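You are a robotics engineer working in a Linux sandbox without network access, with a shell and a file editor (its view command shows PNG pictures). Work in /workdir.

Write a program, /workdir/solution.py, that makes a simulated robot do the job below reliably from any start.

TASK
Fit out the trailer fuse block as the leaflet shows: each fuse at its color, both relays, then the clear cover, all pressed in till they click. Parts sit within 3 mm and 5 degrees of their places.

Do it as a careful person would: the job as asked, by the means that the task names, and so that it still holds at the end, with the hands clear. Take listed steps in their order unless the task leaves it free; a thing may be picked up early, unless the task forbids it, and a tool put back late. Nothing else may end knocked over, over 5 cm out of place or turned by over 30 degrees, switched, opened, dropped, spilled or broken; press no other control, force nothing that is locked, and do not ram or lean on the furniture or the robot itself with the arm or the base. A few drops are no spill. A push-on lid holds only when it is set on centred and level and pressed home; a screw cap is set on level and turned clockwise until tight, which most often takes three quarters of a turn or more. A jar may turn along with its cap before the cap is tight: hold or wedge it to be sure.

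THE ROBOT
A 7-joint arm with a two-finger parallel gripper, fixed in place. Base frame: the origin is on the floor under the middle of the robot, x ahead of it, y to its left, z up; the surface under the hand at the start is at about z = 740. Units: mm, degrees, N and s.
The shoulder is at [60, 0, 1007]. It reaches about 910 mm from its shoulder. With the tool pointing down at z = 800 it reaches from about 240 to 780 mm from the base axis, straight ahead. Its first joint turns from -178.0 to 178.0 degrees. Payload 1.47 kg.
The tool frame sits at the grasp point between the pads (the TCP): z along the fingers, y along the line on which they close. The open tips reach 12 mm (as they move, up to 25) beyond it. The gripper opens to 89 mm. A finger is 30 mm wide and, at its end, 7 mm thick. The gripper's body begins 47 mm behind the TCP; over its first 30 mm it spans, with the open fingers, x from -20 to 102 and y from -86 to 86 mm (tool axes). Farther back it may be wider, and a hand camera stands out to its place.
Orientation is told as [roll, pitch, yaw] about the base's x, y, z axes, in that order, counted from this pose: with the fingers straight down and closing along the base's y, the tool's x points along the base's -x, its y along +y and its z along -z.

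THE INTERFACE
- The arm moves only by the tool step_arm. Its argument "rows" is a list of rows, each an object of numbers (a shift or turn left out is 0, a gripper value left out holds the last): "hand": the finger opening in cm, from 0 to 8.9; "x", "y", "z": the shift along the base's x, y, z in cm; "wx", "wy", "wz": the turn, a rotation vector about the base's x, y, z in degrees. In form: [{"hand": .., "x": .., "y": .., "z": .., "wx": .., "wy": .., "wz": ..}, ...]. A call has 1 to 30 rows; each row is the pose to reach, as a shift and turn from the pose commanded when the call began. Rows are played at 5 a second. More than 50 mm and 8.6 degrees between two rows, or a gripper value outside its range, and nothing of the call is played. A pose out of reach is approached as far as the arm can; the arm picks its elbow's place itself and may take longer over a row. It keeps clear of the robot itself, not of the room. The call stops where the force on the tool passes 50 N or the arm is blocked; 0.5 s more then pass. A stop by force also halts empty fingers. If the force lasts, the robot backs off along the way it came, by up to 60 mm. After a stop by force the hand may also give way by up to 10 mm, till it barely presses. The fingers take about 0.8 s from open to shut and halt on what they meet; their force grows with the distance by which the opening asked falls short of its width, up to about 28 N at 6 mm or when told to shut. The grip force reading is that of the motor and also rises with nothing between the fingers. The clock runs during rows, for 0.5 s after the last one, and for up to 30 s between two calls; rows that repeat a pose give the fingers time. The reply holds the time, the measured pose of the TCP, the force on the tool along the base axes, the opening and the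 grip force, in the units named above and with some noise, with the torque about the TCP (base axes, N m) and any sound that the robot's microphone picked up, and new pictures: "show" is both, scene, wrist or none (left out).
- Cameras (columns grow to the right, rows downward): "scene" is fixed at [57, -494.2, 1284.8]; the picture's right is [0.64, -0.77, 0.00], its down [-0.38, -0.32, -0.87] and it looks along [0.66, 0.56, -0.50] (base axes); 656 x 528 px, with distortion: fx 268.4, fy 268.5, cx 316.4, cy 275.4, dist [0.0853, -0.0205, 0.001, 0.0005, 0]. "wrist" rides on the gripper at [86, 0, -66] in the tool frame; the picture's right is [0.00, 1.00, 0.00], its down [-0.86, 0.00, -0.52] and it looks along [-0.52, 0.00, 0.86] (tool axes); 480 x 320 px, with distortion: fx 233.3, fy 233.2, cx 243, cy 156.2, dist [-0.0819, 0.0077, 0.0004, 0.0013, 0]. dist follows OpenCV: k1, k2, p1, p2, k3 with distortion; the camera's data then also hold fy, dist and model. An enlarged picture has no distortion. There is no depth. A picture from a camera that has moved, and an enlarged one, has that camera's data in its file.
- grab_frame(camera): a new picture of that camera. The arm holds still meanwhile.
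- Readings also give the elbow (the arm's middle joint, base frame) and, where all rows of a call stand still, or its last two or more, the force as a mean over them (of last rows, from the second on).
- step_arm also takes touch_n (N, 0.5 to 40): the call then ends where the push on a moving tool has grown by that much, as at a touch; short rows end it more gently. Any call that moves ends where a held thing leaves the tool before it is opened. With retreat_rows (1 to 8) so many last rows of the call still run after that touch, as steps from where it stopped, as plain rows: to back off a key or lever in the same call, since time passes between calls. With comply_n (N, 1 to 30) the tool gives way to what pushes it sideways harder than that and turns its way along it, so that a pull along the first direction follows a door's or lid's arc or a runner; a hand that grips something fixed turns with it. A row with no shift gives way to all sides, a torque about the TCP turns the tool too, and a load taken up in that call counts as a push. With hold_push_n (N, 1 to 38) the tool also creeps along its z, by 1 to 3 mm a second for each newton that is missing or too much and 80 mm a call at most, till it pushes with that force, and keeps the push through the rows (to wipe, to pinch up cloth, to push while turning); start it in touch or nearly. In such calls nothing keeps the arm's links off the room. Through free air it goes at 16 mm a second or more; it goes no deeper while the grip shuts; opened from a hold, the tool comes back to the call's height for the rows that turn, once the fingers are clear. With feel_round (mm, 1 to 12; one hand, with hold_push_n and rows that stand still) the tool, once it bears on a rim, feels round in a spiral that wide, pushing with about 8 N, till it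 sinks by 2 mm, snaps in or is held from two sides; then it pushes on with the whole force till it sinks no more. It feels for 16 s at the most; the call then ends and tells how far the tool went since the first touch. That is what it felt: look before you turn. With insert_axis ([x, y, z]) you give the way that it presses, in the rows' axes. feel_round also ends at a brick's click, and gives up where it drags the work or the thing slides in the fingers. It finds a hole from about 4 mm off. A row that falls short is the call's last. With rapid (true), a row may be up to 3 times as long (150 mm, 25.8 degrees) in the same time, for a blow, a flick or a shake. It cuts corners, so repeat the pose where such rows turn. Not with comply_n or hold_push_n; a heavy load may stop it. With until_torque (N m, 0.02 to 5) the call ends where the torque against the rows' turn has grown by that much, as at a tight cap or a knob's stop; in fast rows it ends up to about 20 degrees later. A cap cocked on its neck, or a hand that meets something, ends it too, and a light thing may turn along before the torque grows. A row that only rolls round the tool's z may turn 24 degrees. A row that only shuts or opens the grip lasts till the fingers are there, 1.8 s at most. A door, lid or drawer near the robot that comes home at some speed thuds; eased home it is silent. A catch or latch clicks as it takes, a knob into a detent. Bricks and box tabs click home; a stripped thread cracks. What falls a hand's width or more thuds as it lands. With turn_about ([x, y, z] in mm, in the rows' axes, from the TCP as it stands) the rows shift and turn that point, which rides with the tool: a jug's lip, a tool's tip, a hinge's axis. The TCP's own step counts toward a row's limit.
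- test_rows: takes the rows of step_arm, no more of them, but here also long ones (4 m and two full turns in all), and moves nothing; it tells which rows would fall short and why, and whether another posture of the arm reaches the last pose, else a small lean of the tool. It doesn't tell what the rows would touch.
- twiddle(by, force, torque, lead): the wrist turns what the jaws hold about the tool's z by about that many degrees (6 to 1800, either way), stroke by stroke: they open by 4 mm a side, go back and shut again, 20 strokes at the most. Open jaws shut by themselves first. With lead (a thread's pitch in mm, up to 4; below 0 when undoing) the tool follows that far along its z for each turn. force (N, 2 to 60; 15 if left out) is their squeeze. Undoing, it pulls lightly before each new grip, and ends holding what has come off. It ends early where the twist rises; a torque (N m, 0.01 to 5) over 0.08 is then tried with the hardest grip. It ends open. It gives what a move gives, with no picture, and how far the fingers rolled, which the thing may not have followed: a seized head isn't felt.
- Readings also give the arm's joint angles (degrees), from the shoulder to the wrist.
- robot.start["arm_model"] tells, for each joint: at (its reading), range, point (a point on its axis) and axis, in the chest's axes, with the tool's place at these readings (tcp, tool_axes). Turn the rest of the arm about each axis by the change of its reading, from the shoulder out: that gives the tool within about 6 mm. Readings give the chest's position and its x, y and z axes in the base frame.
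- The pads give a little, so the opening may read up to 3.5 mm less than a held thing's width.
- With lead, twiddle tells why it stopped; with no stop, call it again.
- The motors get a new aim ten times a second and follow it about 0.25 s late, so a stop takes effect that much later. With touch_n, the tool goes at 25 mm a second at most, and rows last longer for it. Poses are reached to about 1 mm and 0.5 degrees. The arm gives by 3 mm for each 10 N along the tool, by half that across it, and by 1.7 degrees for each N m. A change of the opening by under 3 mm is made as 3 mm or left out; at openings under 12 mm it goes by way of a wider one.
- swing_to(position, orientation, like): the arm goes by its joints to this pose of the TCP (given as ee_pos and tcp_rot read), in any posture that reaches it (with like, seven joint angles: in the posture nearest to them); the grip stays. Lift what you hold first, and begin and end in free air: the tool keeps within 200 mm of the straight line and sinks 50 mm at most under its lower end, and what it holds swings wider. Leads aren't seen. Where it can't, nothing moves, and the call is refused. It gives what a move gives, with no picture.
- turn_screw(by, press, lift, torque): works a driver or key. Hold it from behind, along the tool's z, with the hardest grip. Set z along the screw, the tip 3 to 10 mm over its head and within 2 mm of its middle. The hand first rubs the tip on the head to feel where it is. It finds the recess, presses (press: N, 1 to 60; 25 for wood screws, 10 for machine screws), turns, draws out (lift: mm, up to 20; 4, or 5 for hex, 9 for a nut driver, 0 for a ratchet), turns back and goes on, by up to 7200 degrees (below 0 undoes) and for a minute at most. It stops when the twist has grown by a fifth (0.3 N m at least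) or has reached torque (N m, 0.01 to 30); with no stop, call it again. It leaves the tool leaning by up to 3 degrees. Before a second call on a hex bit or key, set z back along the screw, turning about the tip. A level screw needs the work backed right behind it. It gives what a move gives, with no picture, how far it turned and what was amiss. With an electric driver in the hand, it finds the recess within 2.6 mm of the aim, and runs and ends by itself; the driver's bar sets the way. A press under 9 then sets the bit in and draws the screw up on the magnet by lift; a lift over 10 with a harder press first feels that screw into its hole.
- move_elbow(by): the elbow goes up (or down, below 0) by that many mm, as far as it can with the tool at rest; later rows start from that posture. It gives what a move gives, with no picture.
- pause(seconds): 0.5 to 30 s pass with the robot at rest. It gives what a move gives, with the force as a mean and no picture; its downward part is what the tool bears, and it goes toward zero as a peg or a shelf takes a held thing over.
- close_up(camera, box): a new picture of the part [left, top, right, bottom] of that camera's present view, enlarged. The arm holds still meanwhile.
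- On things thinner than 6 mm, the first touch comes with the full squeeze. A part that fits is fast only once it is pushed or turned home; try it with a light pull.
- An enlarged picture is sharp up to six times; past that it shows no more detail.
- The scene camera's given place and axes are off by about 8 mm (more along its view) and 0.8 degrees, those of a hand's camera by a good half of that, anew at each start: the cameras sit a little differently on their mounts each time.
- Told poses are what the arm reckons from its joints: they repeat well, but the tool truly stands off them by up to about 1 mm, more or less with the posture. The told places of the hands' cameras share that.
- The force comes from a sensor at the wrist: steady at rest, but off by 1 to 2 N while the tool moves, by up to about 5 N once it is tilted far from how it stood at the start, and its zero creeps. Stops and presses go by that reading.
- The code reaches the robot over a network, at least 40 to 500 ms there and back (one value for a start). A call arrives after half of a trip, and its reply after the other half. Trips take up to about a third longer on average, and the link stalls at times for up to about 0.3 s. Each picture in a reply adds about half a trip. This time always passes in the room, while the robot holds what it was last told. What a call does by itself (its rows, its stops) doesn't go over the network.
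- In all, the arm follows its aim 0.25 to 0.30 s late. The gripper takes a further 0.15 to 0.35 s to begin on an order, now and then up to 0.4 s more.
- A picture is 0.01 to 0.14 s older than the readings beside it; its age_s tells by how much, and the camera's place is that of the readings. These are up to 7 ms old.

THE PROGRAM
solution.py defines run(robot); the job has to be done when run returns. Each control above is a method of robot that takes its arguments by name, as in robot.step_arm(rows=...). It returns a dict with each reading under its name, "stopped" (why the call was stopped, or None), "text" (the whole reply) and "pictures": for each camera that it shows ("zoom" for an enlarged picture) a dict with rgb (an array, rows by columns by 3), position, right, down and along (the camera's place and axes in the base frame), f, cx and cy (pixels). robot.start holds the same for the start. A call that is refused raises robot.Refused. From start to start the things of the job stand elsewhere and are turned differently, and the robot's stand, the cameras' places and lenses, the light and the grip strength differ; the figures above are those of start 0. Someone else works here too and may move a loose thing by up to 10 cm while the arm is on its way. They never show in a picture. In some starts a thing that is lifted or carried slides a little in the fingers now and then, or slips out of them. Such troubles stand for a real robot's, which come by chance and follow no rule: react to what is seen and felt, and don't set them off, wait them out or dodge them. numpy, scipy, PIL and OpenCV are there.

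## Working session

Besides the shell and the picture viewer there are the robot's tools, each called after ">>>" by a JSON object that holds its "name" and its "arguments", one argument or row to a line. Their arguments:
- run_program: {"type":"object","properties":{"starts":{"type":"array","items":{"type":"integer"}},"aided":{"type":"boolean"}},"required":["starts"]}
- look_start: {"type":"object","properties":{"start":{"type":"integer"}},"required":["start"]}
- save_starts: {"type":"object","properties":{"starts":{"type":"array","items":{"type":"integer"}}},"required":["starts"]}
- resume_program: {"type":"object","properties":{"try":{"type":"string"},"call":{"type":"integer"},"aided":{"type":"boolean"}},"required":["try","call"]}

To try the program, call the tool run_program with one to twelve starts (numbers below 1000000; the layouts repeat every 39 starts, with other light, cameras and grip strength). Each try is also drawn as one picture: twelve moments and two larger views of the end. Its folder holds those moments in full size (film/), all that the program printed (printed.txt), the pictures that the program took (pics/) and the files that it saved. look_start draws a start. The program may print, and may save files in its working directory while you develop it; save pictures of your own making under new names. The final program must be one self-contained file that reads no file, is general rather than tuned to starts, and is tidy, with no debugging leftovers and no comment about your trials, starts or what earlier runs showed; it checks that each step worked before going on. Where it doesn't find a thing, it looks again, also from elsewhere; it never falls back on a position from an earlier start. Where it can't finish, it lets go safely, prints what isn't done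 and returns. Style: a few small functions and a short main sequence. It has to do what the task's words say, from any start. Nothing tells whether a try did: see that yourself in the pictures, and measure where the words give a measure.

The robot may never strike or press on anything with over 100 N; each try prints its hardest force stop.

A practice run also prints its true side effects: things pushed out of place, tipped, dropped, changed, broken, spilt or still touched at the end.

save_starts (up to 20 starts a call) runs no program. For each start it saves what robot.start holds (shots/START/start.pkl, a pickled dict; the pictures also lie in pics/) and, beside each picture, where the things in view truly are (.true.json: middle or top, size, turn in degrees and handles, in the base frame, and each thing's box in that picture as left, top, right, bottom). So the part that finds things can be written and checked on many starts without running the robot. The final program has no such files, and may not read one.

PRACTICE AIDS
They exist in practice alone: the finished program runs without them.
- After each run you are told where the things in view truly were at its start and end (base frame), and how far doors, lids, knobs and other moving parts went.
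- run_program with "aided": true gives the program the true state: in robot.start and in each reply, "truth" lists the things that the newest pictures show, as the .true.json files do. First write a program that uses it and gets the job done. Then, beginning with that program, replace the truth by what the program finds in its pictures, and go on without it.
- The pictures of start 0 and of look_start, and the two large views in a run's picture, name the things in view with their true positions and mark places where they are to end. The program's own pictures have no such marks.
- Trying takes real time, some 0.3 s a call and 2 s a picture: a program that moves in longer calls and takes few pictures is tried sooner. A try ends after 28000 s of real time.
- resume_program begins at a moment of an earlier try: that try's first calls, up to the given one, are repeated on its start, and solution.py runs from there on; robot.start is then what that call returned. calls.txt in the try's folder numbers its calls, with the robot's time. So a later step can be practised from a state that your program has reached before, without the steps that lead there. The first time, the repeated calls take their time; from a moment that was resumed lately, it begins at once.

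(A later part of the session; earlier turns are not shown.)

```bash
cd /workdir && cat src/f_job.py
```

```text
# ---------------------------------------------------------------- the job

@dataclass
class Part:
    name: str
    tint: str
    shape: Shape
    seat: np.ndarray

    def offset_from_seat(self, pose):
        """How far a pose is off the seat: sideways, upward, and turned."""
        relative = inverse(self.seat) @ pose
        turned = min(norm(turn_between(relative, turn(yaw * Z))) for yaw in (0, 180))
        return norm(relative[:2, 3]), relative[2, 3], turned

    def stands_in_seat(self, pose):
        sideways, upward, turned = self.offset_from_seat(pose)
        return sideways < 4 and -4 < upward < 14 and turned < 10

    def goals(self):
        """Where the part is let go of, just short of its click."""
        return [shift((2 if self.shape is COVER else 5) * Z) @ self.seat @ turn(yaw * Z) for yaw in (0, 180)]


class Bench:
    """Knows where the block and the loose things are."""

    def __init__(self, arm):
        self.arm, self.room, self.camera = arm, arm.room, Camera(arm)
        self.block, self.guesses, self.fitted, self.seated_height = None, {}, [], 0.0

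    def find_block(self):
        """Looks around from high up till a view centred on the block confirms it."""
        self.room.boxes["leaflet"] = Box(shift([700, 0, TABLE]), (1000, 2000, 540))
        shoulder = self.arm.chain.shoulder * [1, 1, 0]
        side = np.sign(self.arm.pose[1, 3])
        for heading in side * np.array([0, 30, -30, 60, -60]):
            frame = shift(shoulder) @ turn(heading * Z) @ shift([500, 0, TABLE])
            for _ in range(2):
                target = frame[:3, 3]
                eye = shoulder + 450 * unit(unit((target - shoulder) * [1, 1, 0]) + 0.5 * X) + 1260 * Z
                view = self.camera.look(target, eye - target, 1000)
                score, frame = match_block(view, frame, 900, range(-60, 61, 5), 5)
                score, frame = match_block(view, frame, 400, range(-4, 5), 2.5)
                if score > 0.7 and norm(frame[:3, 3] - target) < 120:
                    return frame
                if score < 0.55:
                    break
        raise Setback("the fuse block is not in sight")

    def fence(self, block):
        """Takes the block as the middle of the workplace and keeps the arm inside it."""
        self.block = block
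        self.room.boxes.update(block_boxes(block))
        for name, middle in (("back", [1430, 0, 0]), ("left", [0, 1600, 0]), ("right", [0, -1750, 0])):
            self.room.boxes[name] = Box(block @ shift(middle), (2000, 2000, 4000))

    def overview(self, back=0):
        """Pictures that cover the workplace."""
        axes = self.block[:3, :3]
        spots = (-120, 380), (150, 380), (150, 0), (170, -360), (-120, -360), (-120, 0)
        return self.camera.look_round([(carry(self.block, [x, y, 0]), axes @ [-x / 2 - back, -0.15 * y, 430], axes @ X)
                                       for x, y in spots], 1000)

    def read_label(self, rise):
        """Views the label from several sides; returns its colours in the order of the sockets."""
        axes, label = self.block[:3, :3], carry(self.block, LABEL.mean(0))
        views = []
        for aside, offset, spin in ((100, [0, 0, 220], 0), (-100, [0, 0, 220], 0), (0, [-20, -80, 180], -70),
                                    (0, [-70, 0, 320], 0), (0, [-20, 80, 180], 70)):
            with suppress(NoWay):
                self.camera.aim_at(label + axes @ Y * aside, axes @ offset + rise * Z, carry(turn(spin * Z), axes @ X))
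                views.append(self.camera.shoot(label, 150))
        block, colours = calibrate(self.camera, views, self.block)
        self.fence(block)
        return colours

    def get_bearings(self, rise):
        """Finds the block, the leaflet and the loose things; returns the parts in the order of fitting."""
        self.fence(self.find_block())
        self.room.boxes["leaflet"] = Box(self.block @ shift([310, 0, 0]), (400, 900, 540))
        views = self.overview()
        self.camera.table_tint += np.median([tints_of(view)[::4, ::4] for view in views], (0, 1, 2))
        colours = self.read_label(rise)
        leaflet, quality = fit_leaflet(views, self.block)
        if quality > 0.4:
            self.room.boxes["leaflet"] = leaflet
        self.take_stock(views)
        return self.parts_list(colours)

    def parts_list(self, colours):
        seat = lambda row, height: self.block @ shift([0, row, height])
        return ([Part(f"{colour} fuse", colour, FUSE, seat(row, 52.0)) for colour, row in zip(colours, FUSE_ROWS)]
                + [Part(f"relay {n + 1}", "relay", RELAY, seat(row, 54.9)) for n, row in enumerate(RELAY_ROWS)]
                + [Part("cover", "cover", COVER, seat(0, 50.0))])

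    def sightings(self, view, tint):
        """Places where a view shows something that may be a loose part of this tint."""
        label = Box(self.block @ shift(LABEL[0] * [1, 0, 1]), (26, 240, 1))
        hidden = [label, *(self.room.boxes[name] for name in ("leaflet", *self.fitted))]
        if tint == "cover":
            return blobs(view, tint, TABLE + 35, (7.5, 15), (3000, 40000), hidden[1:2])
        widths, areas = ((6, 12), (400, 2600)) if tint == "relay" else ((10, 5), (120, 1600))
        return blobs(view, tint, TABLE + 15, widths, areas, hidden)

    def map_clutter(self, view, cleared=()):
        names = ("leaflet", "cover", "board", "wires", "base", "bar", *self.fitted)
        boxes = [self.room.boxes[name] for name in names if name in self.room.boxes]
        boxes = [Box(box.pose, np.add(box.size, 4)) for box in boxes]
        self.room.note(clutter(view, boxes, cleared), [Box(box.pose, np.add(box.size, 6)) for box in boxes])

    def take_stock(self, views):
        """Notes where parts may lie, the likeliest places first, and what else is on the table."""
        for tint in (*FUSE_COLOURS, "relay", "cover"):
            places = [place for view in views for place in self.sightings(view, tint)]
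            local = [carry(inverse(self.block), place) for place in places]
            doubt = [(abs(x) < 60 and abs(y) < 120) + 2 * (abs(x - 30) > 320 or abs(y) > 580) for x, y, _ in local]
            self.guesses[tint] = []
            for index in np.argsort(doubt, kind="stable"):
                if all(norm(places[index] - known) > 35 for known in self.guesses[tint]):
                    self.guesses[tint].append(places[index])
        if self.guesses["cover"]:
            starts = [flat_pose(*place[:2], TABLE + 25.5, yaw) for place in self.guesses["cover"] for yaw in range(0, 180, 20)]
            pose = fit(COVER, "cover", views, starts, ON_TABLE, (20, 10, 5, 2.5))[0]
            self.room.boxes["cover"] = COVER.hull(pose, 2)
            self.guesses["cover"].insert(0, pose[:3, 3])
        for view in views:
            self.map_clutter(view)

    def inspect(self, part, guess):
        """Looks at a place from three sides; returns the pose of the part there, or None."""
        nearest = lambda view, place: min(self.sightings(view, part.tint), key=lambda seen: norm(seen - place), default=None)
        span, height = (290, 370) if part.shape is COVER else (90, 330)
        for _ in range(3):
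            wide = self.camera.look(guess, height * Z, 1000)
            guess, aimed = nearest(wide, guess), guess
            if guess is None:
                return None
            if norm((guess - aimed)[:2]) < 35:
                break
        outward = unit((guess - self.arm.chain.shoulder) * [1, 1, 0])
        views = [self.camera.shoot(guess, span)]
        views += self.camera.look_round([(guess, side * np.cross(Z, outward) - 50 * outward + (height - 80) * Z, None)
                                         for side in (125, -125)], span)
        seen = [(view, place) for view in views if (place := nearest(view, guess)) is not None]
        middle = meeting_point(*zip(*seen)) if len(seen) > 1 else guess
        if part.shape is COVER:
            pose, quality = fit_cover(views, guess)
            self.room.boxes.pop("cover", None)
        else:
            pose, quality = fit_part(part.shape, part.tint, views, middle - (0.35 * part.shape.size[1]) * Z)
        if quality < {FUSE: 0.5, RELAY: 0.33, COVER: 0.4}[part.shape]:
            return None
        self.map_clutter(wide, [part.shape.hull(pose, 2)])
        return pose

    def locate(self, part):
        """The part's pose; where it is not at any noted place, the whole workplace is searched anew."""
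        for back in (None, 0, 120):
            if back is not None:
                self.take_stock(self.overview(back))
            guesses = self.guesses[part.tint]
            while guesses:
                with suppress(NoWay):
                    pose = self.inspect(part, guesses.pop(0))
                    if pose is not None:
                        guesses.insert(0, pose[:3, 3])
                        return pose
        return None

    def note_fitted(self, part):
        self.guesses[part.tint].pop(0)
        self.room.boxes[part.name] = Box(part.seat, part.shape.size)
        self.fitted.append(part.name)

    def free_spots(self, shape):
        """Poses on the open table before the block, the roomiest first: the cover upright, other parts lying."""
        stance, probes = (np.eye(4), shape.points) if shape is COVER else (LYING, grid([0], [0], range(0, 161, 40)))
        poses = np.array([resting(shape, self.block @ flat_pose(x, y, 0, yaw) @ stance)
                          for x, y, yaw in grid(range(-210, -100, 20), range(-330, 331, 30), (0, 180))])
        gaps = self.room.clearance(carry(poses, probes), 0, ("table",))
        radius = norm(poses[:, :2, 3] - self.arm.chain.shoulder[:2])
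        return poses[np.argsort(0.1 * np.abs(radius - 400) - gaps.clip(0, 60) + RANDOM.uniform(0, 4, len(poses)))]


def height_over(arm, goal):
    return (arm.pose - goal)[2, 3]


def touch_down(arm, goal, beyond, force):
    """Lowers the tool to `goal` and `beyond` mm past it, till it touches; returns its height over `goal`."""
    if not arm.move(shift(10 * Z) @ goal, step=5, touch_n=force + 3):
        arm.move(shift(-beyond * Z) @ goal, step=1.5, touch_n=force)
    return height_over(arm, goal)


def check_place(bench, part, pose):
    """Looks at a fuse or relay from where the hand hovers; returns its exact pose, unless it has been moved."""
    view = bench.camera.shoot(pose[:3, 3], 65)
    seen, quality = fit(part.shape, part.tint, [view], [pose] * 3, ON_TABLE, (2, 1, 0.4))
    if quality < 0.3 or norm((seen - pose)[:3, 3]) > 7 or norm(turn_between(seen, pose)) > 8:
        raise Setback("it is no longer where it was")
    return seen if lies_on_table(part.shape, pose, 0.1) else pose


def check_grip(arm, widths):
    if not widths[0] < arm.opening < widths[1]:
        raise Setback(f"the fingers stand {arm.opening:.0f} mm apart")


def lifts_holder(arm, unloaded):
    """Lifts the gripped fuse a little; if the weight shows that its holder comes along, sets it back and says so."""
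    arm.move_by(16 * Z, step=4, touch_n=30)
    heavy = unloaded - arm.reply["contact_force"][2] > 1
    if heavy:
        arm.move_by(-20 * Z, step=2, touch_n=3)
    return heavy


def pick_up(bench, part, pose, plan):
    """Grips the part; returns its pose in the tool's frame."""
    arm = bench.arm
    arm.travel(shift(HOVER) @ pose @ plan.grasp, plan.pick_posture)
    arm.grip(plan.opening)
    if part.shape is not COVER:
        pose = check_place(bench, part, pose)
    goal = pose @ plan.grasp
    arm.move(shift(HOVER) @ goal)
    unloaded = arm.reply["contact_force"][2]
    tip_height = carry(goal, finger_balls(plan.opening)[:, :3])[:, 2].min() - TABLE
    to_table = tip_height < 2.5
    height = touch_down(arm, goal, tip_height + 3 if to_table else 0, 3)
    if height > (2.5 if to_table else 4):
        raise Setback("the fingers met something beside it")
    if to_table:
        pose = shift((height + tip_height) * Z) @ pose
        arm.move_by(tip_height * Z)
    arm.grip(0)
    check_grip(arm, plan.widths)
    held = inverse(arm.pose) @ pose
    held[1, 3] = 0
    if part.shape is FUSE and pose[2, 2] > 0.7 and lifts_holder(arm, unloaded):
        raise Wedged("it sticks in its holder")
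    return held


def insert(arm, part, plan, goal):
    """Works the held part into its socket till it stands, trying a little to each side where it does not go in."""
    along_pads = np.cross(Z, goal[:3, 1])
    for offset in (0, 3, -3, 6, -6):
        aim = shift(offset * along_pads) @ goal
        arm.move(shift(height_over(arm, goal) * Z) @ aim)
        touched = touch_down(arm, aim, 0, 4)
        if touched < 12:
            for force in (10, 16, 1.5):
                arm.push(force)
        check_grip(arm, plan.widths)
        height = height_over(arm, goal)
        if height < (12 if part.shape is COVER else np.clip(touched - 2.5, 2, 7)):
            return
        arm.move_by(max(5, 18 - height) * Z)
    raise Setback("it does not go in")


def put_down(bench, part, pose, held):
    """Sets the held part down at a free spot of the table, the same way up as at `pose`."""
    arm, shape = bench.arm, part.shape
    arm.move_by(max(0, TABLE + 130 - arm.pose[2, 3]) * Z, step=10)
    for spot in bench.free_spots(shape)[:12]:
        poses = np.array([resting(shape, pose_of((turn(yaw * Z) @ pose)[:3, :3], spot[:3, 3])) for yaw in range(0, 360, 20)])
        tools = poses @ inverse(held)
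        postures, costs = arm.approaches(tools, HOVER)
        gaps = np.min([*hand_gaps(bench.room, tools, arm.opening + 12),
                       bench.room.clearance(carry(poses, shape.points), 8, ("table",))], 0)
        costs = np.where(gaps > 3, costs, np.inf)
        with suppress(NoWay):
            if np.isfinite(costs.min()):
                arm.travel(shift(HOVER) @ tools[costs.argmin()], postures[costs.argmin()])
                return touch_down(arm, tools[costs.argmin()], 10, 3)
    return arm.move_by(-140 * Z, step=5, touch_n=4)


def transfer(bench, part, pose, plan):
    """Takes the part, carries it to its goal and lets go of it there; after a setback it goes back on the table."""
    arm, size = bench.arm, part.shape.size
    held, arm.clicked = pick_up(bench, part, pose, plan), False
    goal = plan.goal @ inverse(held)
    arm.load = np.c_[carry(held, np.linspace(-0.4, 0.4, 5)[:, None] * size * Y), [0.75 * size[0]] * 5]
    try:
        if arm.move_by(HOVER, step=5, touch_n=30):
            raise Setback(arm.reply["stopped"])
        arm.travel(shift(HOVER) @ goal, plan.place_posture)
        check_grip(arm, plan.widths)
        if part.stands_in_seat(plan.goal):
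            insert(arm, part, plan, goal)
        elif touch_down(arm, goal, 10, 3) > 12:
            raise Setback("something lies in its way")
    except Setback:
        arm.grip(0)
        if arm.opening > 5:
            put_down(bench, part, pose, held)
        raise
    finally:
        arm.load = NO_LOAD
        bench.guesses[part.tint][0] = np.r_[(arm.pose @ held)[:2, 3], TABLE + 25]
    arm.grip(plan.opening)
    arm.move_by(HOVER, step=15)


def press_home(bench, part):
    """Presses the part in with the shut fingers till it clicks, then feels how deep it sits."""
    arm = bench.arm
    top = part.seat @ shift((part.shape.size[2] / 2 + tip_length(0)) * Z)
    tools = np.array([top @ turn(yaw * Z) @ pose_of(FINGERS_DOWN) for yaw in (0, 180)])
    postures, costs = arm.approaches(tools, HOVER)
    costs += 10 * (15 - hand_gaps(bench.room, tools, 0)[1]).clip(0)
    goal = tools[costs.argmin()]
    arm.grip(0)
    arm.travel(shift(HOVER) @ goal, postures[costs.argmin()])
    height = touch_down(arm, goal, 5, 3)
    if -4.5 < height < 14:
        for force in (16, 22, 28, 34, 38, 38):
            arm.push(force)
            if arm.clicked:
                break
        else:
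            arm.move_by(-4 * Z, step=0.5)
        arm.push(5)
        height = height_over(arm, goal)
    arm.move_by(HOVER)
    if abs(height - bench.seated_height) > (4 if arm.clicked else 0.8):
        raise Setback("it did not click home")
    bench.seated_height = height


def slide_out(bench, part, pose):
    """Slides a part that the fingers cannot get round into the open."""
    arm, plan = bench.arm, plan_slide(bench.arm, part.shape, pose)
    if plan is None:
        raise Setback("it is out of reach")
    tool, posture, slide = plan
    arm.grip(0)
    arm.travel(shift(HOVER) @ tool, posture)
    if abs(touch_down(arm, tool, 6, 3)) < 5:
        arm.move_by(slide, step=5, hold_push_n=5, insert_axis=[0, 0, -1])
        bench.guesses[part.tint][0] = pose[:3, 3] + slide
    arm.move_by(HOVER)


def pry_out(bench, part, pose):
    """Levers a wedged fuse up, slowly, over the finger tips, which bear on its holder; once free, it is laid down."""
    arm, plan = bench.arm, plan_pry(bench.arm, pose)
    if plan is None:
        raise Setback("it is wedged out of reach")
    tool, posture, way = plan
    arm.travel(shift(HOVER) @ tool, posture)
    for _ in range(3):
        arm.grip(FUSE.size[0] + 12)
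        arm.move(shift(20 * Z) @ tool, step=5)
        unloaded = arm.reply["contact_force"][2]
        if abs(touch_down(arm, tool, 5, 3)) > 4.5:
            raise Setback("the fingers did not land on the holder")
        arm.grip(0)
        check_grip(arm, (FUSE.size[0] - 4, FUSE.size[0] + 4))
        corner = tip_length(arm.opening) * Z + 15 * way @ arm.pose[:3, :3]
        for _ in range(6):
            arm.rock(carry(arm.pose, corner), 5 * np.cross(Z, way), hold_push_n=14, insert_axis=[0, 0, -1])
        arm.push(1.5)
        if not lifts_holder(arm, unloaded):
            held = turn(90 * Z) @ pose_of(FINGERS_DOWN)
            put_down(bench, part, tool @ held, held)
            bench.guesses[part.tint][0] = np.r_[arm.pose[:2, 3], TABLE + 15]
            break
    let_go(arm)


def plan_insertion(bench, part, pose):
    return plan_transfer(bench.arm, part.shape, pose, part.goals(), TABLE + BAR_TOP + 1.5)


def plan_lay_out(bench, part, pose):
    """How to lay a part where it can be taken the right way for its socket, or None.

    A fuse that stands on its head is set down aslant, so that it tips over.
    """
    shape = part.shape
    rolls = (0, 12, -12, 24, -24) if shape is COVER else (0,)
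    slant = 40 if shape is FUSE and pose[2, 2] < -0.8 else 0
    spins = range(0, 360, 180 if abs(pose[2, 0]) < 0.6 else 90)
    spots = (spot for spot in bench.free_spots(shape)[:50] if plan_insertion(bench, part, spot))
    for spot in islice(spots, 4):
        goals = [resting(shape, spot @ turn(slant * X) @ turn(spin * Z)) for spin in spins]
        plan = plan_transfer(bench.arm, shape, pose, goals, TABLE + 2, rolls)
        if plan and (slant or plan_insertion(bench, part, plan.goal)):
            return plan
    return None


def let_go(arm):
    """Opens the fingers a little, unless they are shut and empty, and lifts the hand clear."""
    if arm.opening > 3:
        arm.grip(min(arm.opening + 10, 89))
    arm.move_by(max(0, TABLE + 160 - arm.pose[2, 3]) * Z, step=15)


def survey(bench):
    """The parts to fit, in their order; None if the block and its label cannot be made out."""
    for rise in (0, 50, 100):
        try:
            return bench.get_bearings(rise)
        except Setback as setback:
            print(f"Looking again: {setback}")
    return None


def place(bench, part, pose):
    """Takes one step toward having the part stand in its socket; tells whether it does so now."""
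    if part.stands_in_seat(pose):
        return True
    try:
        if plan := plan_insertion(bench, part, pose):
            transfer(bench, part, pose, plan)
            return True
        if plan := plan_lay_out(bench, part, pose):
            transfer(bench, part, pose, plan)
        else:
            slide_out(bench, part, pose)
    except Wedged:
        let_go(bench.arm)
        pry_out(bench, part, pose)
    return False


def install(bench, part):
    """Brings one part into its socket and presses it home; tells whether that succeeded."""
    bench.arm.clicked = False
    for _ in range(12):
        try:
            pose = bench.locate(part)
            if pose is None:
                return False
            if place(bench, part, pose):
                press_home(bench, part)
                bench.note_fitted(part)
                return True
        except Setback as setback:
            print(f"{part.name}: {setback}")
            let_go(bench.arm)
    return False


def run(robot):
    bench = Bench(Arm(robot, Room()))
    parts = survey(bench)
    if parts is None:
        print("Not done: nothing is fitted, as the fuse block was not found.")
        return
    while parts and install(bench, parts[0]):
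        parts = parts[1:]
    let_go(bench.arm)
    print("Not done: " + ", ".join(part.name for part in parts) if parts else "The fuse block is fitted out.")
```

```bash
cd /workdir && cat src/b_block.py src/c_vision.py src/d_find.py
```

```text
# ---------------------------------------------------------------- finding the block
# The block's frame lies on the table under the middle of its row of sockets:
# x points away from the label, y along the row toward the first fuse.

FUSE_ROWS = 91.8 - 24.0 * np.arange(5)
RELAY_ROWS = (-42.1, -85.0)
LABEL = np.array([[-40.8, row - 0.2, 24.9] for row in FUSE_ROWS])
BAR_TOP = 47.0


def block_boxes(block):
    spans = {"board": ((-61, 76), 137, 11), "wires": ((25, 68), 127, 24), "base": ((-52, 33), 117, 25),
             "bar": ((-26, 26), 111, BAR_TOP)}
    return {name: Box(block @ shift([(near + far) / 2, 0, top / 2]), (far - near, 2 * half, top))
            for name, ((near, far), half, top) in spans.items()}


def block_pattern(scale):
    """A plain drawing of the block from above."""
    image = np.full((170, 300, 3), (180, 170, 155), np.uint8)
    patches = [((-62, 74), (-137, 137), (170, 130, 90)), ((-53, 32), (-117, 117), (55, 55, 60)),
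               ((55, 66), (-125, 85), (50, 50, 50)), ((-52, -32), (-117, 117), (220, 220, 220))]
    patches += [((-50, -34), (row - 10, row + 10), (140, 120, 90)) for row in FUSE_ROWS]
    patches += [((-14, 14), (row - 4, row + 4), (95, 80, 50)) for row in FUSE_ROWS]
    patches += [((-14, 14), (row - 12, row + 12), (110, 90, 55)) for row in RELAY_ROWS]
    for (x0, x1), (y0, y1), colour in patches:
        image[round(85 + x0):round(85 + x1), round(150 + y0):round(150 + y1)] = colour
    return cv2.resize(image, None, fx=1 / scale, fy=1 / scale, interpolation=cv2.INTER_AREA)


def match_block(view, around, size, yaws, scale):
    """The pose near `around` at which the picture is most like the block, and how much so."""
    pattern, found = block_pattern(scale), []
    border = np.median(view.rgb, (0, 1)).tolist()
    for yaw in yaws:
        frame = around @ turn(yaw * Z)
        image = view.laid_flat(view.rgb, frame @ shift(28 * Z), (size, size), scale, border, cv2.INTER_LINEAR)
        likeness = cv2.matchTemplate(image, pattern, cv2.TM_CCOEFF_NORMED)
        place = np.unravel_index(likeness.argmax(), likeness.shape)
        offset = (place + np.divide(pattern.shape[:2], 2)) * scale - size / 2
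        found.append((likeness.max(), frame @ shift([*offset, 0])))
    return max(found, key=lambda match: match[0])


# ---------------------------------------------------------------- colours
# A tint is (red against blue, green against both) on a log scale, counted from the table's.

TINTS = {"table": [(0, 0)], "wood": [(0.42, 0.04), (0.72, 0.13)], "paper": [(-0.11, -0.025)],
         "relay": [(-0.21, -0.04)], "cover": [(-0.15, 0.017)], "purple": [(-0.3, -0.35)],
         "green": [(-0.3, 0.4)], "blue": [(-0.75, -0.1)], "red": [(0.6, -0.38), (1.1, -0.6)],
         "yellow": [(0.62, 0.22), (1.1, 0.42)], "orange": [(0.68, -0.07), (1.1, 0.03), (1.6, 0.17)]}
FUSE_COLOURS = ("green", "blue", "yellow", "red", "orange")


def blurred(image, sigma):
    return cv2.GaussianBlur(image, (0, 0), sigma)


def log_colours(view):
    return np.log(view.rgb.astype(np.float32) + 8)


def tints_of(view):
    """Each pixel's tint. Where red is overexposed, it is taken to be at least as on the table."""
    red, green, blue = np.moveaxis(blurred(log_colours(view), 1.2), -1, 0)
    warmth, greenness = view.camera.table_tint
    red = np.where(red > np.log(250), np.maximum(red, green + warmth / 2 - greenness), red)
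    return np.stack([red - blue - warmth, green - (red + blue) / 2 - greenness], -1)


def likeness(view, name):
    """How much each pixel has the tint `name` rather than another one, from 0 to 1."""
    warmth, greenness = np.moveaxis(tints_of(view), -1, 0)
    rivals = ("table", "wood") if name == "paper" else set(TINTS) - {name, "paper"}
    own, other = (np.min([np.hypot(warmth - a, 3.5 * (greenness - b)) for key in keys for a, b in TINTS[key]], 0)
                  for keys in ([name], rivals))
    like = np.clip(0.5 + (other - own) / 0.12, 0, 1)
    if name in ("relay", "paper"):
        grey = blurred(view.rgb.mean(-1), 1.2)
        like *= np.clip((grey / np.median(grey) - 0.52) / 0.15, 0, 1)
    return like.astype(np.float32)


def silhouette(view, boxes):
    """The pixels that these boxes take up."""
    mask = np.zeros(view.rgb.shape[:2], np.uint8)
    for box in boxes:
        corners = np.clip(view.project(box.corners()), -20000, 20000).round().astype(np.int32)
        cv2.fillConvexPoly(mask, cv2.convexHull(corners), 1)
    return mask > 0


def disc(view, width):
    """A round brush that is `width` mm wide on the table."""
    side = int(width * view.focal / (view.pose[2, 3] - TABLE)) | 1
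    return cv2.getStructuringElement(cv2.MORPH_ELLIPSE, (side, side))


def tidied(view, mask, gap, thinnest):
    """The mask with gaps of up to `gap` mm filled, and without what is thinner than `thinnest` mm."""
    closed = cv2.morphologyEx(mask.astype(np.uint8), cv2.MORPH_CLOSE, disc(view, gap))
    return cv2.morphologyEx(closed, cv2.MORPH_OPEN, disc(view, thinnest))


def blobs(view, name, height, widths, areas, hidden=()):
    """Middles of the patches of a tint whose area lies within `areas`, laid onto the level at `height`.

    The pieces of a fuse that its print cuts in two count as one patch.
    """
    mask = tidied(view, (likeness(view, name) > 0.5) & ~silhouette(view, hidden), *widths)
    count, patches = cv2.connectedComponents(cv2.dilate(mask, disc(view, 1.4 * widths[0] * (name in FUSE_COLOURS))))
    middles = []
    for patch in range(1, count):
        outline = view.on_level(cv2.convexHull(cv2.findNonZero(mask * (patches == patch)))[:, 0], height)
        moments = cv2.moments(outline[:, :2].astype(np.float32))
        if areas[0] < moments["m00"] < areas[1]:
            middles.append(np.array([moments["m10"] / moments["m00"], moments["m01"] / moments["m00"], height]))
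    return middles


def clutter(view, hidden, cleared):
    """A map of the heights of what is not bare table; `hidden` boxes block the sight, `cleared` ones count as gone."""
    ignored = silhouette(view, [*hidden, *cleared])
    things = (likeness(view, "table") < 0.25) & ~ignored
    heights = Room.WOOD * tidied(view, things, 1.5, 3)
    heights[tidied(view, things & (likeness(view, "wood") < 0.3), 3, 6) > 0] = Room.PARTS
    heights[silhouette(view, hidden)] = 255
    heights[silhouette(view, cleared)] = 0
    return view.laid_flat(heights, Room.MAP, Room.MAP_SIZE)


def calibrate(camera, views, block):
    """Refines the block's pose and the camera's mounting by the label's coloured squares.

    Returns the pose and the colours in the order of the sockets.
    """
    sightings = []
    for view, colour in product(views, FUSE_COLOURS):
        for middle in blobs(view, colour, TABLE + LABEL[0, 2], (0.4, 0.8), (270, 430)):
            place = carry(inverse(block), middle)
            if abs(place[0] - LABEL[0, 0]) < 14 and LABEL[-1, 1] - 20 < place[1] < LABEL[0, 1] + 20:
                sightings.append((view, colour, view.project(middle), place[1]))
    rows = {colour: [row for _, seen, _, row in sightings if seen == colour] for colour in FUSE_COLOURS}
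    if min(map(len, rows.values())) < 2:
        raise Setback("the label is not in clear view")
    colours = sorted(rows, key=lambda colour: -np.median(rows[colour]))

    def misfit(values):
        camera.correction = shift(values[:3]) @ turn(values[3:6])
        squares = carry(block @ flat_pose(*values[6:8], 0, values[8]), LABEL)
        errors = [(view.on_level(pixel, squares[0, 2]) - squares[colours.index(colour)])[:2]
                  for view, colour, pixel, _ in sightings]
        return np.r_[np.ravel(errors), values[:3] / 12, values[3:6] / 1.2]

    values = least_squares(misfit, np.zeros(9), loss="soft_l1", f_scale=0.4).x
    if np.median(np.abs(misfit(values))) > 0.7:
        raise Setback("the label does not fit the block")
    return block @ flat_pose(*values[6:8], 0, values[8]), colours


# ---------------------------------------------------------------- fitting shapes to pictures

class Shape:
    """A box, with blades below it, as points along its edges. Its frame is at the box's middle."""

    def __init__(self, size, blades=(), blade_width=0.0, blade_length=0.0, clear=False):
        self.size, self.blade_length, self.clear = np.array(size, float), blade_length, clear
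        half, edges = self.size / 2, []
        for axis, first, second in product(range(3), (-1, 1), (-1, 1)):
            along, one, other = np.roll(np.eye(3), -axis, 0) * [[1], [first], [second]]
            count = int(np.ceil(9 * half[axis] / half.max()))
            for share in (np.arange(count) + 0.5) / count * 1.8 - 0.9:
                edges.append([(share * along + one + other) * half, along, one, other])
        for (x, y), side in product(blades, (-0.5, 0.5)):
            for share in (0.2, 0.45, 0.7):
                edges.append([[x + side * blade_width, y, -half[2] - share * blade_length], Z, 0 * Z, 0 * Z])
            edges.append([[x + side * 2, y, -half[2] - blade_length], X, 0 * Z, 0 * Z])
        self.points, self.along, *self.faces = np.array(edges, float).transpose(1, 0, 2)
        self.is_blade = norm(self.faces[0]) == 0
        tips = [[x + side * blade_width, y, -half[2] - blade_length] for x, y in blades for side in (-0.5, 0.5)]
        self.corners = np.vstack([Box(np.eye(4), size).corners(), *tips])

    def hull(self, pose, margin=0.0):
        """A box round the whole thing."""
        return Box(pose @ shift(-self.blade_length / 2 * Z), self.size + self.blade_length * Z + 2 * margin)

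    def seen_from(self, eyes):
        """How well each edge point shows from each eye, and whether it lies on the outline."""
        sight = unit(eyes[:, None] - self.points)
        one, other = ((sight * face).sum(-1) for face in self.faces)
        outline = one * other < 0
        weight = np.where(outline, 1, np.clip(np.minimum(one, other) / 0.3, 0.5 * self.clear, 0.6))
        rays, starts = sight[:, self.is_blade] + 1e-9, self.points[self.is_blade]
        near, far = (-self.size / 2 - starts) / rays, (self.size / 2 - starts) / rays
        weight[:, self.is_blade] = np.maximum(np.minimum(near, far).max(-1), 0) > np.maximum(near, far).min(-1)
        return weight * np.sqrt(1 - np.minimum((sight * self.along).sum(-1) ** 2, 1)), outline


FUSE = Shape((29.2, 8.9, 21.6), grid((-8, 8), [0]), 8.0, 12.7)
RELAY = Shape((30.0, 24.0, 27.0), grid((-8.5, 8.5), (-6.8, 6.8)), 6.3, 11.0)
COVER = Shape((59.0, 227.0, 51.0), clear=True)
SHEET = Shape((1.0, 420.0, 297.0))
ON_TABLE, UPRIGHT, FREELY = (1, 1, 0, 0, 0, 1), (1, 1, 1, 0, 0, 1), (1,) * 6


def edge_field(view, like, sigma):
    """Per pixel: the edge's strength as a doubled-angle vector, and the slope of the likeness."""
    image = blurred(np.dstack([log_colours(view), like]), sigma)
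    down, right = (2.5 * sigma * slope for slope in np.gradient(image, axis=(0, 1)))
    doubled = np.stack([(right ** 2 - down ** 2)[..., :3].sum(-1), 2 * (right * down)[..., :3].sum(-1)], -1)
    step = np.sqrt(norm(doubled))[..., None] + 1e-6
    return np.dstack([doubled / (step * (step + 0.2)), right[..., 3], down[..., 3]]).astype(np.float32)


def agreement(shape, poses, view, field):
    """For each pose: the support that the picture gives its edges, and how much of them is in view."""
    relative = inverse(view.pose) @ poses
    weight, outline = shape.seen_from(-np.einsum("nij,ni->nj", relative[:, :3, :3], relative[:, :3, 3]))
    points, along = carry(relative, shape.points), shape.along @ np.swapaxes(relative[:, :3, :3], 1, 2)
    spots = points[..., :2] / np.maximum(points[..., 2:], 1)
    normal = unit(along[..., :2] - spots * along[..., 2:])[..., ::-1] * (1, -1)
    inward = np.sign((normal * (relative[:, None, :2, 3] / relative[:, None, 2:3, 3] - spots)).sum(-1))
    pixels = (view.centre + view.focal * spots).astype(np.float32)
    weight *= (np.abs(pixels / view.rgb.shape[1::-1] - 0.5) < 0.495).all(-1)
    values = cv2.remap(field, pixels, None, cv2.INTER_LINEAR)
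    nx, ny = np.moveaxis(normal, -1, 0)
    edge = np.maximum(values[..., 0] * (nx * nx - ny * ny) + values[..., 1] * 2 * nx * ny, 0)
    colour = outline * inward * (values[..., 2] * nx + values[..., 3] * ny)
    return (weight * (edge + 0.5 * colour)).sum(1), weight.sum(1)


def fit(shape, tint, views, poses, freedom, scales, axes=np.eye(3)):
    """Moves each of `poses` till the shape's edges lie on the pictures' edges, from coarse to fine.

    `freedom` tells which shifts and turns along `axes` are allowed. Returns the best pose and its quality.
    """
    poses, likes = np.reshape(poses, (-1, 4, 4)), [likeness(view, tint) for view in views]
    steps = np.array(freedom) * np.repeat([1, 130 / shape.size.max()], 3)

    def moved(start, change):
        result = turn(change[:, 3:] @ axes.T) @ start
        result[:, :3, 3] = start[:, :3, 3] + change[:, :3] @ axes.T
        return result

    def scores(candidates):
        support, shown = np.sum([agreement(shape, candidates, *pair) for pair in zip(views, fields)], 0)
        return support - 0.3 * shown, support / (shown + 5)

    for scale in scales:
        sigmas = [max(1, scale * view.focal / norm((view.pose - poses[0])[:3, 3])) for view in views]
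        fields = [edge_field(*parts) for parts in zip(views, likes, sigmas)]
        for spread in scale * np.geomspace(1.3, 0.4, 8):
            change = RANDOM.normal(0, spread, (len(poses), 32, 6)) * steps
            score = scores(moved(np.repeat(poses, 32, 0), change.reshape(-1, 6)))[0].reshape(-1, 32)
            best = np.argsort(-score, 1)[:, :5, None]
            poses = moved(poses, np.take_along_axis(change, best, 1).mean(1))
        poses = poses[np.argsort(-scores(poses)[0])[:max(3, len(poses) // 3)]]
    return poses[0], scores(poses[:1])[1][0]


# ---------------------------------------------------------------- finding the loose things

LYING, ON_EDGE, ON_HEAD = turn(90 * X), turn(90 * Y), turn(180 * X)
STANCES = (LYING, 360), (ON_EDGE, 360), (np.eye(4), 180), (ON_HEAD, 180)


def resting(shape, pose):
    """The pose moved up or down till the shape touches the table."""
    return shift((TABLE - carry(pose, shape.corners)[:, 2].min()) * Z) @ pose


def lies_on_table(shape, pose, tolerance):
    return abs((resting(shape, pose) - pose)[2, 3]) < tolerance


def meeting_point(views, points):
    """The place nearest to the rays from each view through its point."""
    eyes = np.array([view.pose[:3, 3] for view in views])
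    rays = unit(np.array(points) - eyes)
    across = np.eye(3) - rays[:, :, None] * rays[:, None, :]
    return np.linalg.solve(across.sum(0), np.einsum("nij,nj->i", across, eyes))


def fit_level(shape, tint, views, pose):
    """Fits once more; what is nearly level, or nearly on the table, is taken to be exactly so."""
    axis = pose[:3, np.abs(pose[2, :3]).argmax()]
    freedom = FREELY
    if abs(axis[2]) > np.cos(np.radians(9)):
        levelled = turn(np.degrees(np.cross(axis * np.sign(axis[2]), Z))) @ pose
        pose, freedom = pose_of(levelled[:3, :3], pose[:3, 3]), UPRIGHT
        if lies_on_table(shape, pose, 4.5):
            pose, freedom = resting(shape, pose), ON_TABLE
    return fit(shape, tint, views, pose, freedom, (0.8, 0.4))


def fit_part(shape, tint, views, middle):
    """The pose of a fuse or relay near `middle`, however it lies or stands, and the quality of the fit."""
    starts = [flat_pose(*middle, yaw) @ stance for stance, arc in STANCES for yaw in range(0, arc, 30)]
    pose = fit(shape, tint, views, starts, FREELY, (3, 1.6, 0.8))[0]
    starts = [pose @ turn(yaw * Z) @ stance for stance, arc in STANCES for yaw in range(0, arc, 90)]
    return fit_level(shape, tint, views, fit(shape, tint, views, starts, FREELY, (1, 0.7, 0.4))[0])


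def fit_cover(views, middle):
    starts = [flat_pose(*middle[:2], TABLE + height, yaw) for height in (25.5, 60) for yaw in range(0, 180, 15)]
    pose = fit(COVER, "cover", views, starts, UPRIGHT, (9, 5, 2.5))[0]
    return fit_level(COVER, "cover", views, fit(COVER, "cover", views, pose, FREELY, (2.5, 1.5, 0.8))[0])


def fit_leaflet(views, block):
    """A box that holds the leaflet, which stands behind the block and leans back, and the quality of the fit."""
    starts = [block @ flat_pose(x, y, 132, yaw) @ turn(27 * Y)
              for x, y, yaw in grid((190, 245, 300), range(-240, 241, 80), (-16, 0, 16))]
    sheet, quality = fit(SHEET, "paper", views, starts, ON_TABLE, (20, 10, 5, 2.5))
    return Box(sheet @ shift(72 * X), (150, 426, 303)), quality
```

```bash
cd /workdir && cat src/e_plan.py; cat dev/rl.py; cat dev/exp5.py; cat dev/tail_debug.py; cat dev/tail_drop.py
```

```text
# ---------------------------------------------------------------- planning grasps

HOVER = 55 * Z
TIP_GAP = 0.8
WRIST, WRIST_REACH = -247 * Z, 722


@dataclass
class Transfer:
    """A way to take a part and set it down: the tool's pose in the part's frame, and where the part ends."""
    grasp: np.ndarray
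    widths: tuple
    opening: float
    goal: np.ndarray
    pick_posture: np.ndarray
    place_posture: np.ndarray


def up_across(axis):
    """The steepest upward direction that is square to `axis`."""
    return unit(Z - axis * axis[..., 2:])


def grasps_across(shape, pose, axis, roll):
    """Tool poses, in the part's frame, that close along one of its axes or `roll` degrees off it."""
    level = np.cross(pose[:3, axis], up_across(pose[:3, axis]))
    closing = carry(turn(roll * level), pose[:3, axis])
    up = up_across(closing)
    sideways = (0, 25, -25, 50, -50) if shape is COVER else (0, 6, -6, 12, -12)
    lean, sign, side, lift = grid(np.radians(np.arange(-66, 67, 4)), (1, -1), sideways, (0, 5, 10, 15)).T[..., None]
    along, across = level * np.sin(lean) - up * np.cos(lean), sign * closing
    tips = pose[:3, 3] + 8 * along + side * level + lift * up
    tools = pose_of(np.stack([np.cross(across, along), across, along], -1), tips - tip_length(shape.size[axis]) * along)
    return inverse(pose) @ tools


def kept_above(grasps, pose, floor, width, opening):
    """The grasps, shifted on the part at `pose` so that the finger tips stay above `floor`."""
    tools = pose @ grasps
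    lowest = carry(tools, grid((-15, 15), (-opening / 2 - 7, opening / 2 + 7), [tip_length(width)]))[..., 2].min(1)
    up = up_across(tools[:, :3, 1])
    return inverse(pose) @ shift(up * np.maximum(floor - lowest, 0)[:, None] / up[:, 2:]) @ tools


def pad_area(shape, grasps, axis):
    """How much of the part's side lies under the finger that has the poorer hold."""
    counts = [2 if k == axis else 31 if side > 100 else 11 for k, side in enumerate(shape.size)]
    points = grid(*(np.linspace(-0.47, 0.47, count) for count in counts)) * shape.size
    x, _, z = np.moveaxis(carry(inverse(grasps), points), -1, 0)
    tip = tip_length(shape.size[axis])
    under = (np.abs(x) < 15) & (z < tip) & (z > tip - 35)
    shares = [under[:, side * points[:, axis] > 0].mean(1) for side in (1, -1)]
    return np.min(shares, 0) * shape.size.prod() / shape.size[axis]


def hand_gaps(room, tools, opening, touching=("table",)):
    """Gaps round the fingers, which may come close to `touching`, and round the rest of the hand."""
    fingers, hand = finger_balls(opening), hand_balls(opening)
    return (room.clearance(carry(tools, fingers[:, :3]), 0, touching),
            room.clearance(carry(tools, hand[:, :3]), hand[:, 3]))


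def transfer_options(arm, shape, pose, goal, floor, rolls):
    """Grasps that are free both at `pose` and at `goal`, as (cost, grasp, widths, opening, goal)."""
    for axis, spare, roll in product((0,) if shape is COVER else (0, 1), (12, 6), rolls):
        if abs(pose[2, axis]) > 0.6 or abs(goal[2, axis]) > 0.6:
            continue
        width, widest = shape.size[axis], shape.size[axis] + 0.65 * abs(roll)
        opening, grasps = widest + spare, grasps_across(shape, pose, axis, roll)
        grasps = grasps[(goal @ grasps)[:, 2, 2] < -0.35]
        for frame, level in ((pose, TABLE + TIP_GAP), (goal, floor)):
            grasps = kept_above(grasps, frame, level, width, opening)
        area = pad_area(shape, grasps, axis)
        usable = area > (220 if shape is COVER else 42)
        usable &= norm(carry(pose @ grasps, WRIST) - arm.chain.shoulder) < WRIST_REACH
        usable &= (shape.hull(np.eye(4)).distance(carry(grasps, BODY[:, :3])) - BODY[:, 3]).min(1) > 8
        grasps, area = grasps[usable], area[usable]
        fingers, hand = np.min([hand_gaps(arm.room, pose @ grasps, opening),
                                *(hand_gaps(arm.room, goal @ grasps, gap, ("table", "bar")) for gap in (width, opening))], 0)
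        lean = np.degrees(np.arccos(-np.array([(frame @ grasps)[:, 2, 2] for frame in (pose, goal)]).clip(-1, 1)))
        off_middle = norm(carry(grasps, 15 * Z))
        costs = (6000 / area + 6 * (6 - fingers).clip(0) + 3 * (10 - hand).clip(0) + 0.3 * lean.sum(0)
                 + 0.5 * off_middle + 3 * (12 - spare))
        for index in np.flatnonzero((fingers > 1) & (hand > 3)):
            yield costs[index], grasps[index], (width - 4, widest + 2.5), opening, goal


def plan_transfer(arm, shape, pose, goals, floor, rolls=(0,)):
    """The best way to bring a part from `pose` to one of `goals`, or None."""
    options = sorted((option for goal in goals for option in transfer_options(arm, shape, pose, goal, floor, rolls)),
                     key=lambda option: option[0])
    for first in range(0, min(len(options), 600), 100):
        batch = options[first:first + 100]
        picks, pick_costs = arm.approaches(np.array([pose @ option[1] for option in batch]), HOVER)
        places, place_costs = arm.approaches(np.array([option[4] @ option[1] for option in batch]), HOVER)
        costs = np.array([option[0] for option in batch]) + 0.4 * (pick_costs + place_costs) + 0.08 * norm(picks - places)
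        best = costs.argmin()
        if np.isfinite(costs[best]):
            return Transfer(*batch[best][1:], picks[best], places[best])
    return None


def fingertip_poses(point, leans, outward):
    """Poses of the shut fingers with their lowest edge on `point`, leaning outward by each of `leans`."""
    poses = []
    for lean, yaw in product(leans, range(0, 360, 30)):
        tool = turn(lean * np.cross(outward, Z)) @ turn(yaw * Z) @ pose_of(FINGERS_DOWN)
        corners = carry(tool, grid((-15, 15), (-7, 7), [tip_length(0)]))
        lowest = corners[corners[:, 2] < corners[:, 2].min() + 0.5].mean(0)
        poses.append(shift(point - lowest) @ tool)
    return np.array(poses)


def plan_slide(arm, shape, pose):
    """How to slide a part into the open or into reach with a finger on its top: tool pose, posture, shift."""
    outline = carry(pose, np.vstack([shape.points, shape.corners]))
    top = np.r_[pose[:2, 3], pose[2, 3] + (shape.size / 2 / np.maximum(np.abs(pose[2, :3]), 1e-6)).min()]
    outward = unit((top - arm.chain.shoulder) * [1, 1, 0])
    headings = np.radians(np.arange(0, 360, 10))
    slides = np.vstack([length * np.c_[np.cos(headings), np.sin(headings), 0 * headings] for length in (30, 60, 110)])
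    swept = outline + slides[:, None, None] * np.linspace(0.15, 1, 8)[:, None, None]
    gaps = arm.room.clearance(swept * [1, 1, 0] + (TABLE + 5) * Z, 0, ("table",))
    too_far = (norm((top + slides - arm.chain.shoulder)[:, :2]) - 680).clip(0)
    costs = too_far + 0.1 * norm(slides) - gaps[:, -1].clip(0, 25) - 8 * gaps.clip(-10, 4).sum(1)
    asides = (0, 95, -95) if shape is COVER else (0,)
    tools = np.vstack([fingertip_poses(top + aside * pose[:3, 1], (0, 15, 25, 35, 48, 60), outward) for aside in asides])
    postures, awkward = arm.approaches(tools, HOVER)
    awkward += 150 * norm(tools[:, :2, 2])
    for slide in slides[np.argsort(costs)[:12]]:
        gaps = np.min([hand_gaps(arm.room, shift(share * slide) @ tools, 0) for share in (0, 0.5, 1)], (0, 1))
        total = np.where(gaps > 1.5, awkward - 10 * gaps.clip(0, 6), np.inf)
        if np.isfinite(total.min()):
            return tools[total.argmin()], postures[total.argmin()], slide
    return None


def plan_pry(arm, pose):
    """How to grip a wedged fuse by its ends and lean the hand along its holder: tool pose, posture, way to lean."""
    options = []
    for way, flip in product(np.outer((1, -1), unit(pose[:3, 1] * [1, 1, 0])), (1, -1)):
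        hinge, corner = np.cross(Z, way), np.r_[pose[:2, 3], TABLE + 20] + 24 * way
        tool = pose_of(np.transpose([flip * way, -flip * hinge, -Z]), corner - 15 * way + tip_length(29) * Z)
        both = np.array([tool, shift(corner) @ turn(30 * hinge) @ shift(-corner) @ tool])
        postures, awkward = arm.approaches(both, HOVER)
        ahead = corner + grid(range(0, 61, 10), (-20, 0, 20)) @ [way, hinge]
        support = np.mean(arm.room.heights[tuple(arm.room.cells(ahead).T)] > 0)
        gap = np.min(hand_gaps(arm.room, shift(5 * Z) @ both, 29))
        options.append((awkward.sum() - 1000 * support - 100 * min(gap, 3), tool, postures[0], way))
    cost, *plan = min(options, key=lambda option: option[0])
    return plan if np.isfinite(cost) else None
from lib import *
class RunData:
    def __init__(s,run):
        s.d=d=pickle.load(open(f'/workdir/runs/{run}/data.pkl','rb'))
        class C: correction=d['correction']; table_tint=d['tint']
        s.cam=C; s.block=d['block']
    def view(s,n): return View(s.d['pics'][n-1][0],s.cam)     # n = pic count after the shot
    def tool(s,n): return s.d['pics'][n-1][1]
    def truth(s,n): return s.d['pics'][n-1][2]
    def ev(s,name): return [(n,r) for k,n,r in s.d['ev'] if k==name]
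def draw(v,shape,T,col=(0,0,255),im=None):
    im=v.rgb[:,:,::-1].copy() if im is None else im; w,_=shape.seen_from(carry(inverse(T),v.pose[:3,3])[None])
    for u,k in zip(v.project(carry(T,shape.points)),w[0]):
        if k>0.1 and abs(u).max()<1e4: cv2.circle(im,(int(u[0]*8),int(u[1]*8)),16,col,-1,cv2.LINE_AA,3)
    return im
def label(im,t):
    im=np.ascontiguousarray(im); cv2.putText(im,str(t),(5,25),0,0.8,(0,0,255),2); return im
def restore(run,name):
    d=pickle.load(open('/workdir/runs/%s/snap_%s.pkl'%(run,name.replace(' ','_')),'rb'))
    class Rb: start=d['start']
    b=Bench(Arm(Rb,Room())); b.block,b.guesses,b.fitted=d['block'],d['guesses'],d['fitted']; b.room.boxes={k:Box(*v) for k,v in d['boxes'].items()}
    b.room.note(d['heights']); b.camera.correction,b.camera.table_tint=d['correction'],d['tint']
    b.arm.reply=dict(b.arm.reply)
    return b,b.parts_list([t for n,t,s in d['parts'][:5]])

def _experiment(robot):
    dx,dy,dz,yaw,roll,go=map(float,open('/workdir/dev/param.txt').read().split())
    b,parts=_restore(robot,'033_start18','cover'); arm=b.arm; part=parts[-1]
    b.room.boxes.pop('cover',None); b.room.note(b.room.heights,[COVER.hull(flat_pose(655,-515,765.5,7),8)])
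    held=shift([-5.3,0,22.6])@turn(np.array([110,110,29.]))
    arm.move_by(110*Z,step=10)
    q0=np.array([-22,21,8,110,-44,49,104.]); t0=arm.chain.forward(q0[None])[0][0]
    g=min((b.block@flat_pose(dx,dy,107+dz,yaw+k)@inverse(held) for k in (0,180)),key=lambda g:norm(turn_between(g,t0)))
    g=g@held@turn(roll*Y)@inverse(held)
    arm.travel(shift(60*Z)@g,arm.approaches(g[None],60*Z)[0][0] if roll else arm.chain.converge((shift(60*Z)@g)[None],q0[None])[0][0]); arm.move(g)
    arm.grip(80); arm.grip(80)
    if roll: arm.move(arm.aim@shift(-60*Z))
    arm.move_by(60*Z); arm.grip(0)
    c=(g@held)[:3,3]; b.guesses['cover'][0]=np.r_[c[:2],TABLE+25]
    def truth():
        th=_PICS[-1][2]; th=th['things'] if isinstance(th,dict) else th
        return [t for t in th if 'cover' in t['name']]
    b.camera.look(np.r_[c[:2],TABLE+25],np.array([0,0,370.]),1000); th=truth()
    print('LANDED',[(carry(inverse(b.block),t['centre']).round().tolist(),t['yaw'],t['tilt']) for t in th])
    if go: print('installed',install(b,part))
    else:
        guess=np.r_[th[0]['centre'][:2],TABLE+35]; b.camera.look(guess,370*Z,1000); b.camera.shoot(guess,290)
        outward = unit((guess - arm.chain.shoulder) * [1, 1, 0])
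        b.camera.look_round([(guess, side * np.cross(Z, outward) - 50 * outward + 290 * Z, None) for side in (125, -125)], 290)
        b.overview()


# ---- debug harness
import pickle, functools, time as _time, traceback
_LOG=open('log.txt','w'); _PICS=[]; _STATE={}
def _fmt(x):
    if isinstance(x,np.ndarray):
        if x.shape==(4,4): return 'P(%s r%s)'%(x[:3,3].round(1).tolist(),turn_between(np.eye(4),x).round(0).astype(int).tolist())
        return str(x.round(1).tolist()) if x.size<10 else 'arr%s'%(x.shape,)
    if isinstance(x,(float,np.floating)): return '%.2f'%x
    if isinstance(x,(tuple,list)): return '('+', '.join(_fmt(y) for y in x[:4])+')'
    if isinstance(x,Part): return x.name
    if isinstance(x,Transfer): return 'T(grasp %s z%s w%.0f o%.0f goal %s q%s q%s)'%(carry(x.grasp,25*Z).round(1).tolist(),x.grasp[:3,2].round(2).tolist(),x.widths[0]+4,x.opening,_fmt(x.goal),x.pick_posture.round().astype(int).tolist(),x.place_posture.round().astype(int).tolist())
    if isinstance(x,(str,int,bool,type(None))): return str(x)
    return ''
def _say(*a): print(*a,file=_LOG,flush=True)
def _trace(owner,name,args=True):
    f=owner[name] if isinstance(owner,dict) else getattr(owner,name)
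    @functools.wraps(f)
    def g(*a,**k):
        t=_time.process_time()
        try: r=f(*a,**k)
        except Setback as e: _say(name,'!!',e); raise
        _say(name,*[_fmt(x) for x in a if args and _fmt(x)],'->',_fmt(r),'[pic %d call %d cpu %.1f]'%(len(_PICS),_STATE['n'],_time.process_time()-t)); _STATE.setdefault('ev',[]).append((name,len(_PICS),r if name in('fit_part','fit_cover','check_place','seen_in_hand') else None)); return r
    if isinstance(owner,dict): owner[name]=g
    else: setattr(owner,name,g)
for _n in 'match_block calibrate fit_leaflet fit_part fit_cover plan_transfer plan_slide plan_pry pick_up'.split(): _trace(globals(),_n,False)
for _n in 'touch_down lifts_holder check_place insert press_home slide_out pry_out plan_lay_out put_down install'.split(): _trace(globals(),_n)
_trace(Bench,'inspect')
class _Robot:
    def __init__(s,r): s._r=r; s.start=r.start; s.Refused=r.Refused; _STATE['n']=0
    def __getattr__(s,n):
        f=getattr(s._r,n)
        def g(**k):
            _STATE['n']+=1
            try: r=f(**k)
            except s.Refused as e: _say('REFUSED',n,np.round(k.get('like',[])).tolist(),e); raise
            if n=='close_up': _PICS.append((r['pictures']['zoom'],_STATE['bench'].arm.pose,r.get('truth')))
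            else:
                ex=[l[:110] for l in r['text'].split('\n') if l.split(':')[0] not in('time','ee_pos','tcp_rot','contact_force','wrist_torque','grip_width','finger_force','joint angles','elbow','chest position','chest axes',"joints allow a turn about the tool's z of",'stops so far','mean force')]
                _say('    .',_STATE['n'],n[:5],{a:b for a,b in k.items() if a not in('rows','position','orientation','like')} or '',r['time'],r['ee_pos'],r['tcp_rot'],'F',r['contact_force'],'w',r['grip_width'],np.round(r['joint angles']).astype(int).tolist(),ex or '')
            return r
        return g
_init=Bench.__init__
def _binit(s,*a): _STATE['bench']=s; _init(s,*a)
Bench.__init__=_binit
def _snapshot(b,name):
    pickle.dump(dict(block=b.block,guesses=b.guesses,fitted=b.fitted,boxes={k:(v.pose,v.size) for k,v in b.room.boxes.items()},heights=b.room.heights,
        correction=b.camera.correction,tint=b.camera.table_tint,start={k:v for k,v in _STATE.setdefault('start0',b.arm.robot.start).items()},aim=b.arm.aim,time=b.arm.reply['time'],
        parts=[(p.name,p.tint,p.seat) for p in _STATE.get('parts',[])]),open('snap_%s.pkl'%name.replace(' ','_'),'wb'))
    _say('SNAP',name,'time',b.arm.reply['time'])
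def _restore(robot,run,name):
    d=pickle.load(open('/workdir/runs/%s/snap_%s.pkl'%(run,name.replace(' ','_')),'rb'))
    now=robot.start; robot.start=d['start']; _STATE['start0']=d['start']
    b=Bench(Arm(robot,Room())); b.arm.reply=now if 'ee_pos' in now else robot.pause(seconds=0.5); b.arm.aim=b.arm.pose
    b.block,b.guesses,b.fitted=d['block'],d['guesses'],d['fitted']; b.room.boxes={k:Box(*v) for k,v in d['boxes'].items()}
    b.room.note(d['heights']); b.camera.correction,b.camera.table_tint=d['correction'],d['tint']
    parts=_STATE['parts']=b.parts_list([t for n,t,s in d['parts'][:5]])
    return b,parts
_inst=install
def install(b,p): _snapshot(b,p.name); return _inst(b,p)
_gb=Bench.get_bearings
def _gb2(s,*a):
    _STATE['parts']=_gb(s,*a); return _STATE['parts']
Bench.get_bearings=_gb2
_run=run
def run(robot):
    try: globals().get('_experiment',_run)(_Robot(robot))
    finally:
        if 'truth' in robot.start and not globals().get('_experiment'):
            b=_STATE['bench']
            try:
                b.camera.look(b.block[:3,3]+40*Z,330*Z,500); th=_PICS[-1][2]; th=th['things'] if isinstance(th,dict) else th
                _say('END',' '.join('%s:%s,t%s'%(t['name'][:6].strip(),carry(inverse(b.block),t['centre']).round().astype(int).tolist(),t['tilt']) for t in th if norm((t['centre']-b.block[:3,3])[:2])<115))
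            except Setback: pass
        b=_STATE['bench']
        pickle.dump(dict(pics=_PICS,block=b.block,correction=b.camera.correction,tint=b.camera.table_tint,ev=_STATE.get('ev'),heights=b.room.heights,boxes={k:(v.pose,v.size) for k,v in b.room.boxes.items()}),open('data.pkl','wb'))

# stress test: lets go of the load in mid-carry now and then
_rng=np.random.default_rng(); _drops={}
_swing=Arm.swing
def _dswing(s,pose,posture):
    ok=_swing(s,pose,posture)
    name=len(_STATE['bench'].fitted)
    if len(s.load) and s.opening>5 and _drops.get(name,0)<(2 if name==7 else 1) and _rng.random()<(0.35 if name==7 else 0.12):
        _drops[name]=_drops.get(name,0)+1; _say('DROP',name,_fmt(carry(inverse(_STATE['bench'].block),s.pose[:3,3])))
        s.grip(min(89,s.opening+14)); s.grip(0)
    return ok
Arm.swing=_dswing
```

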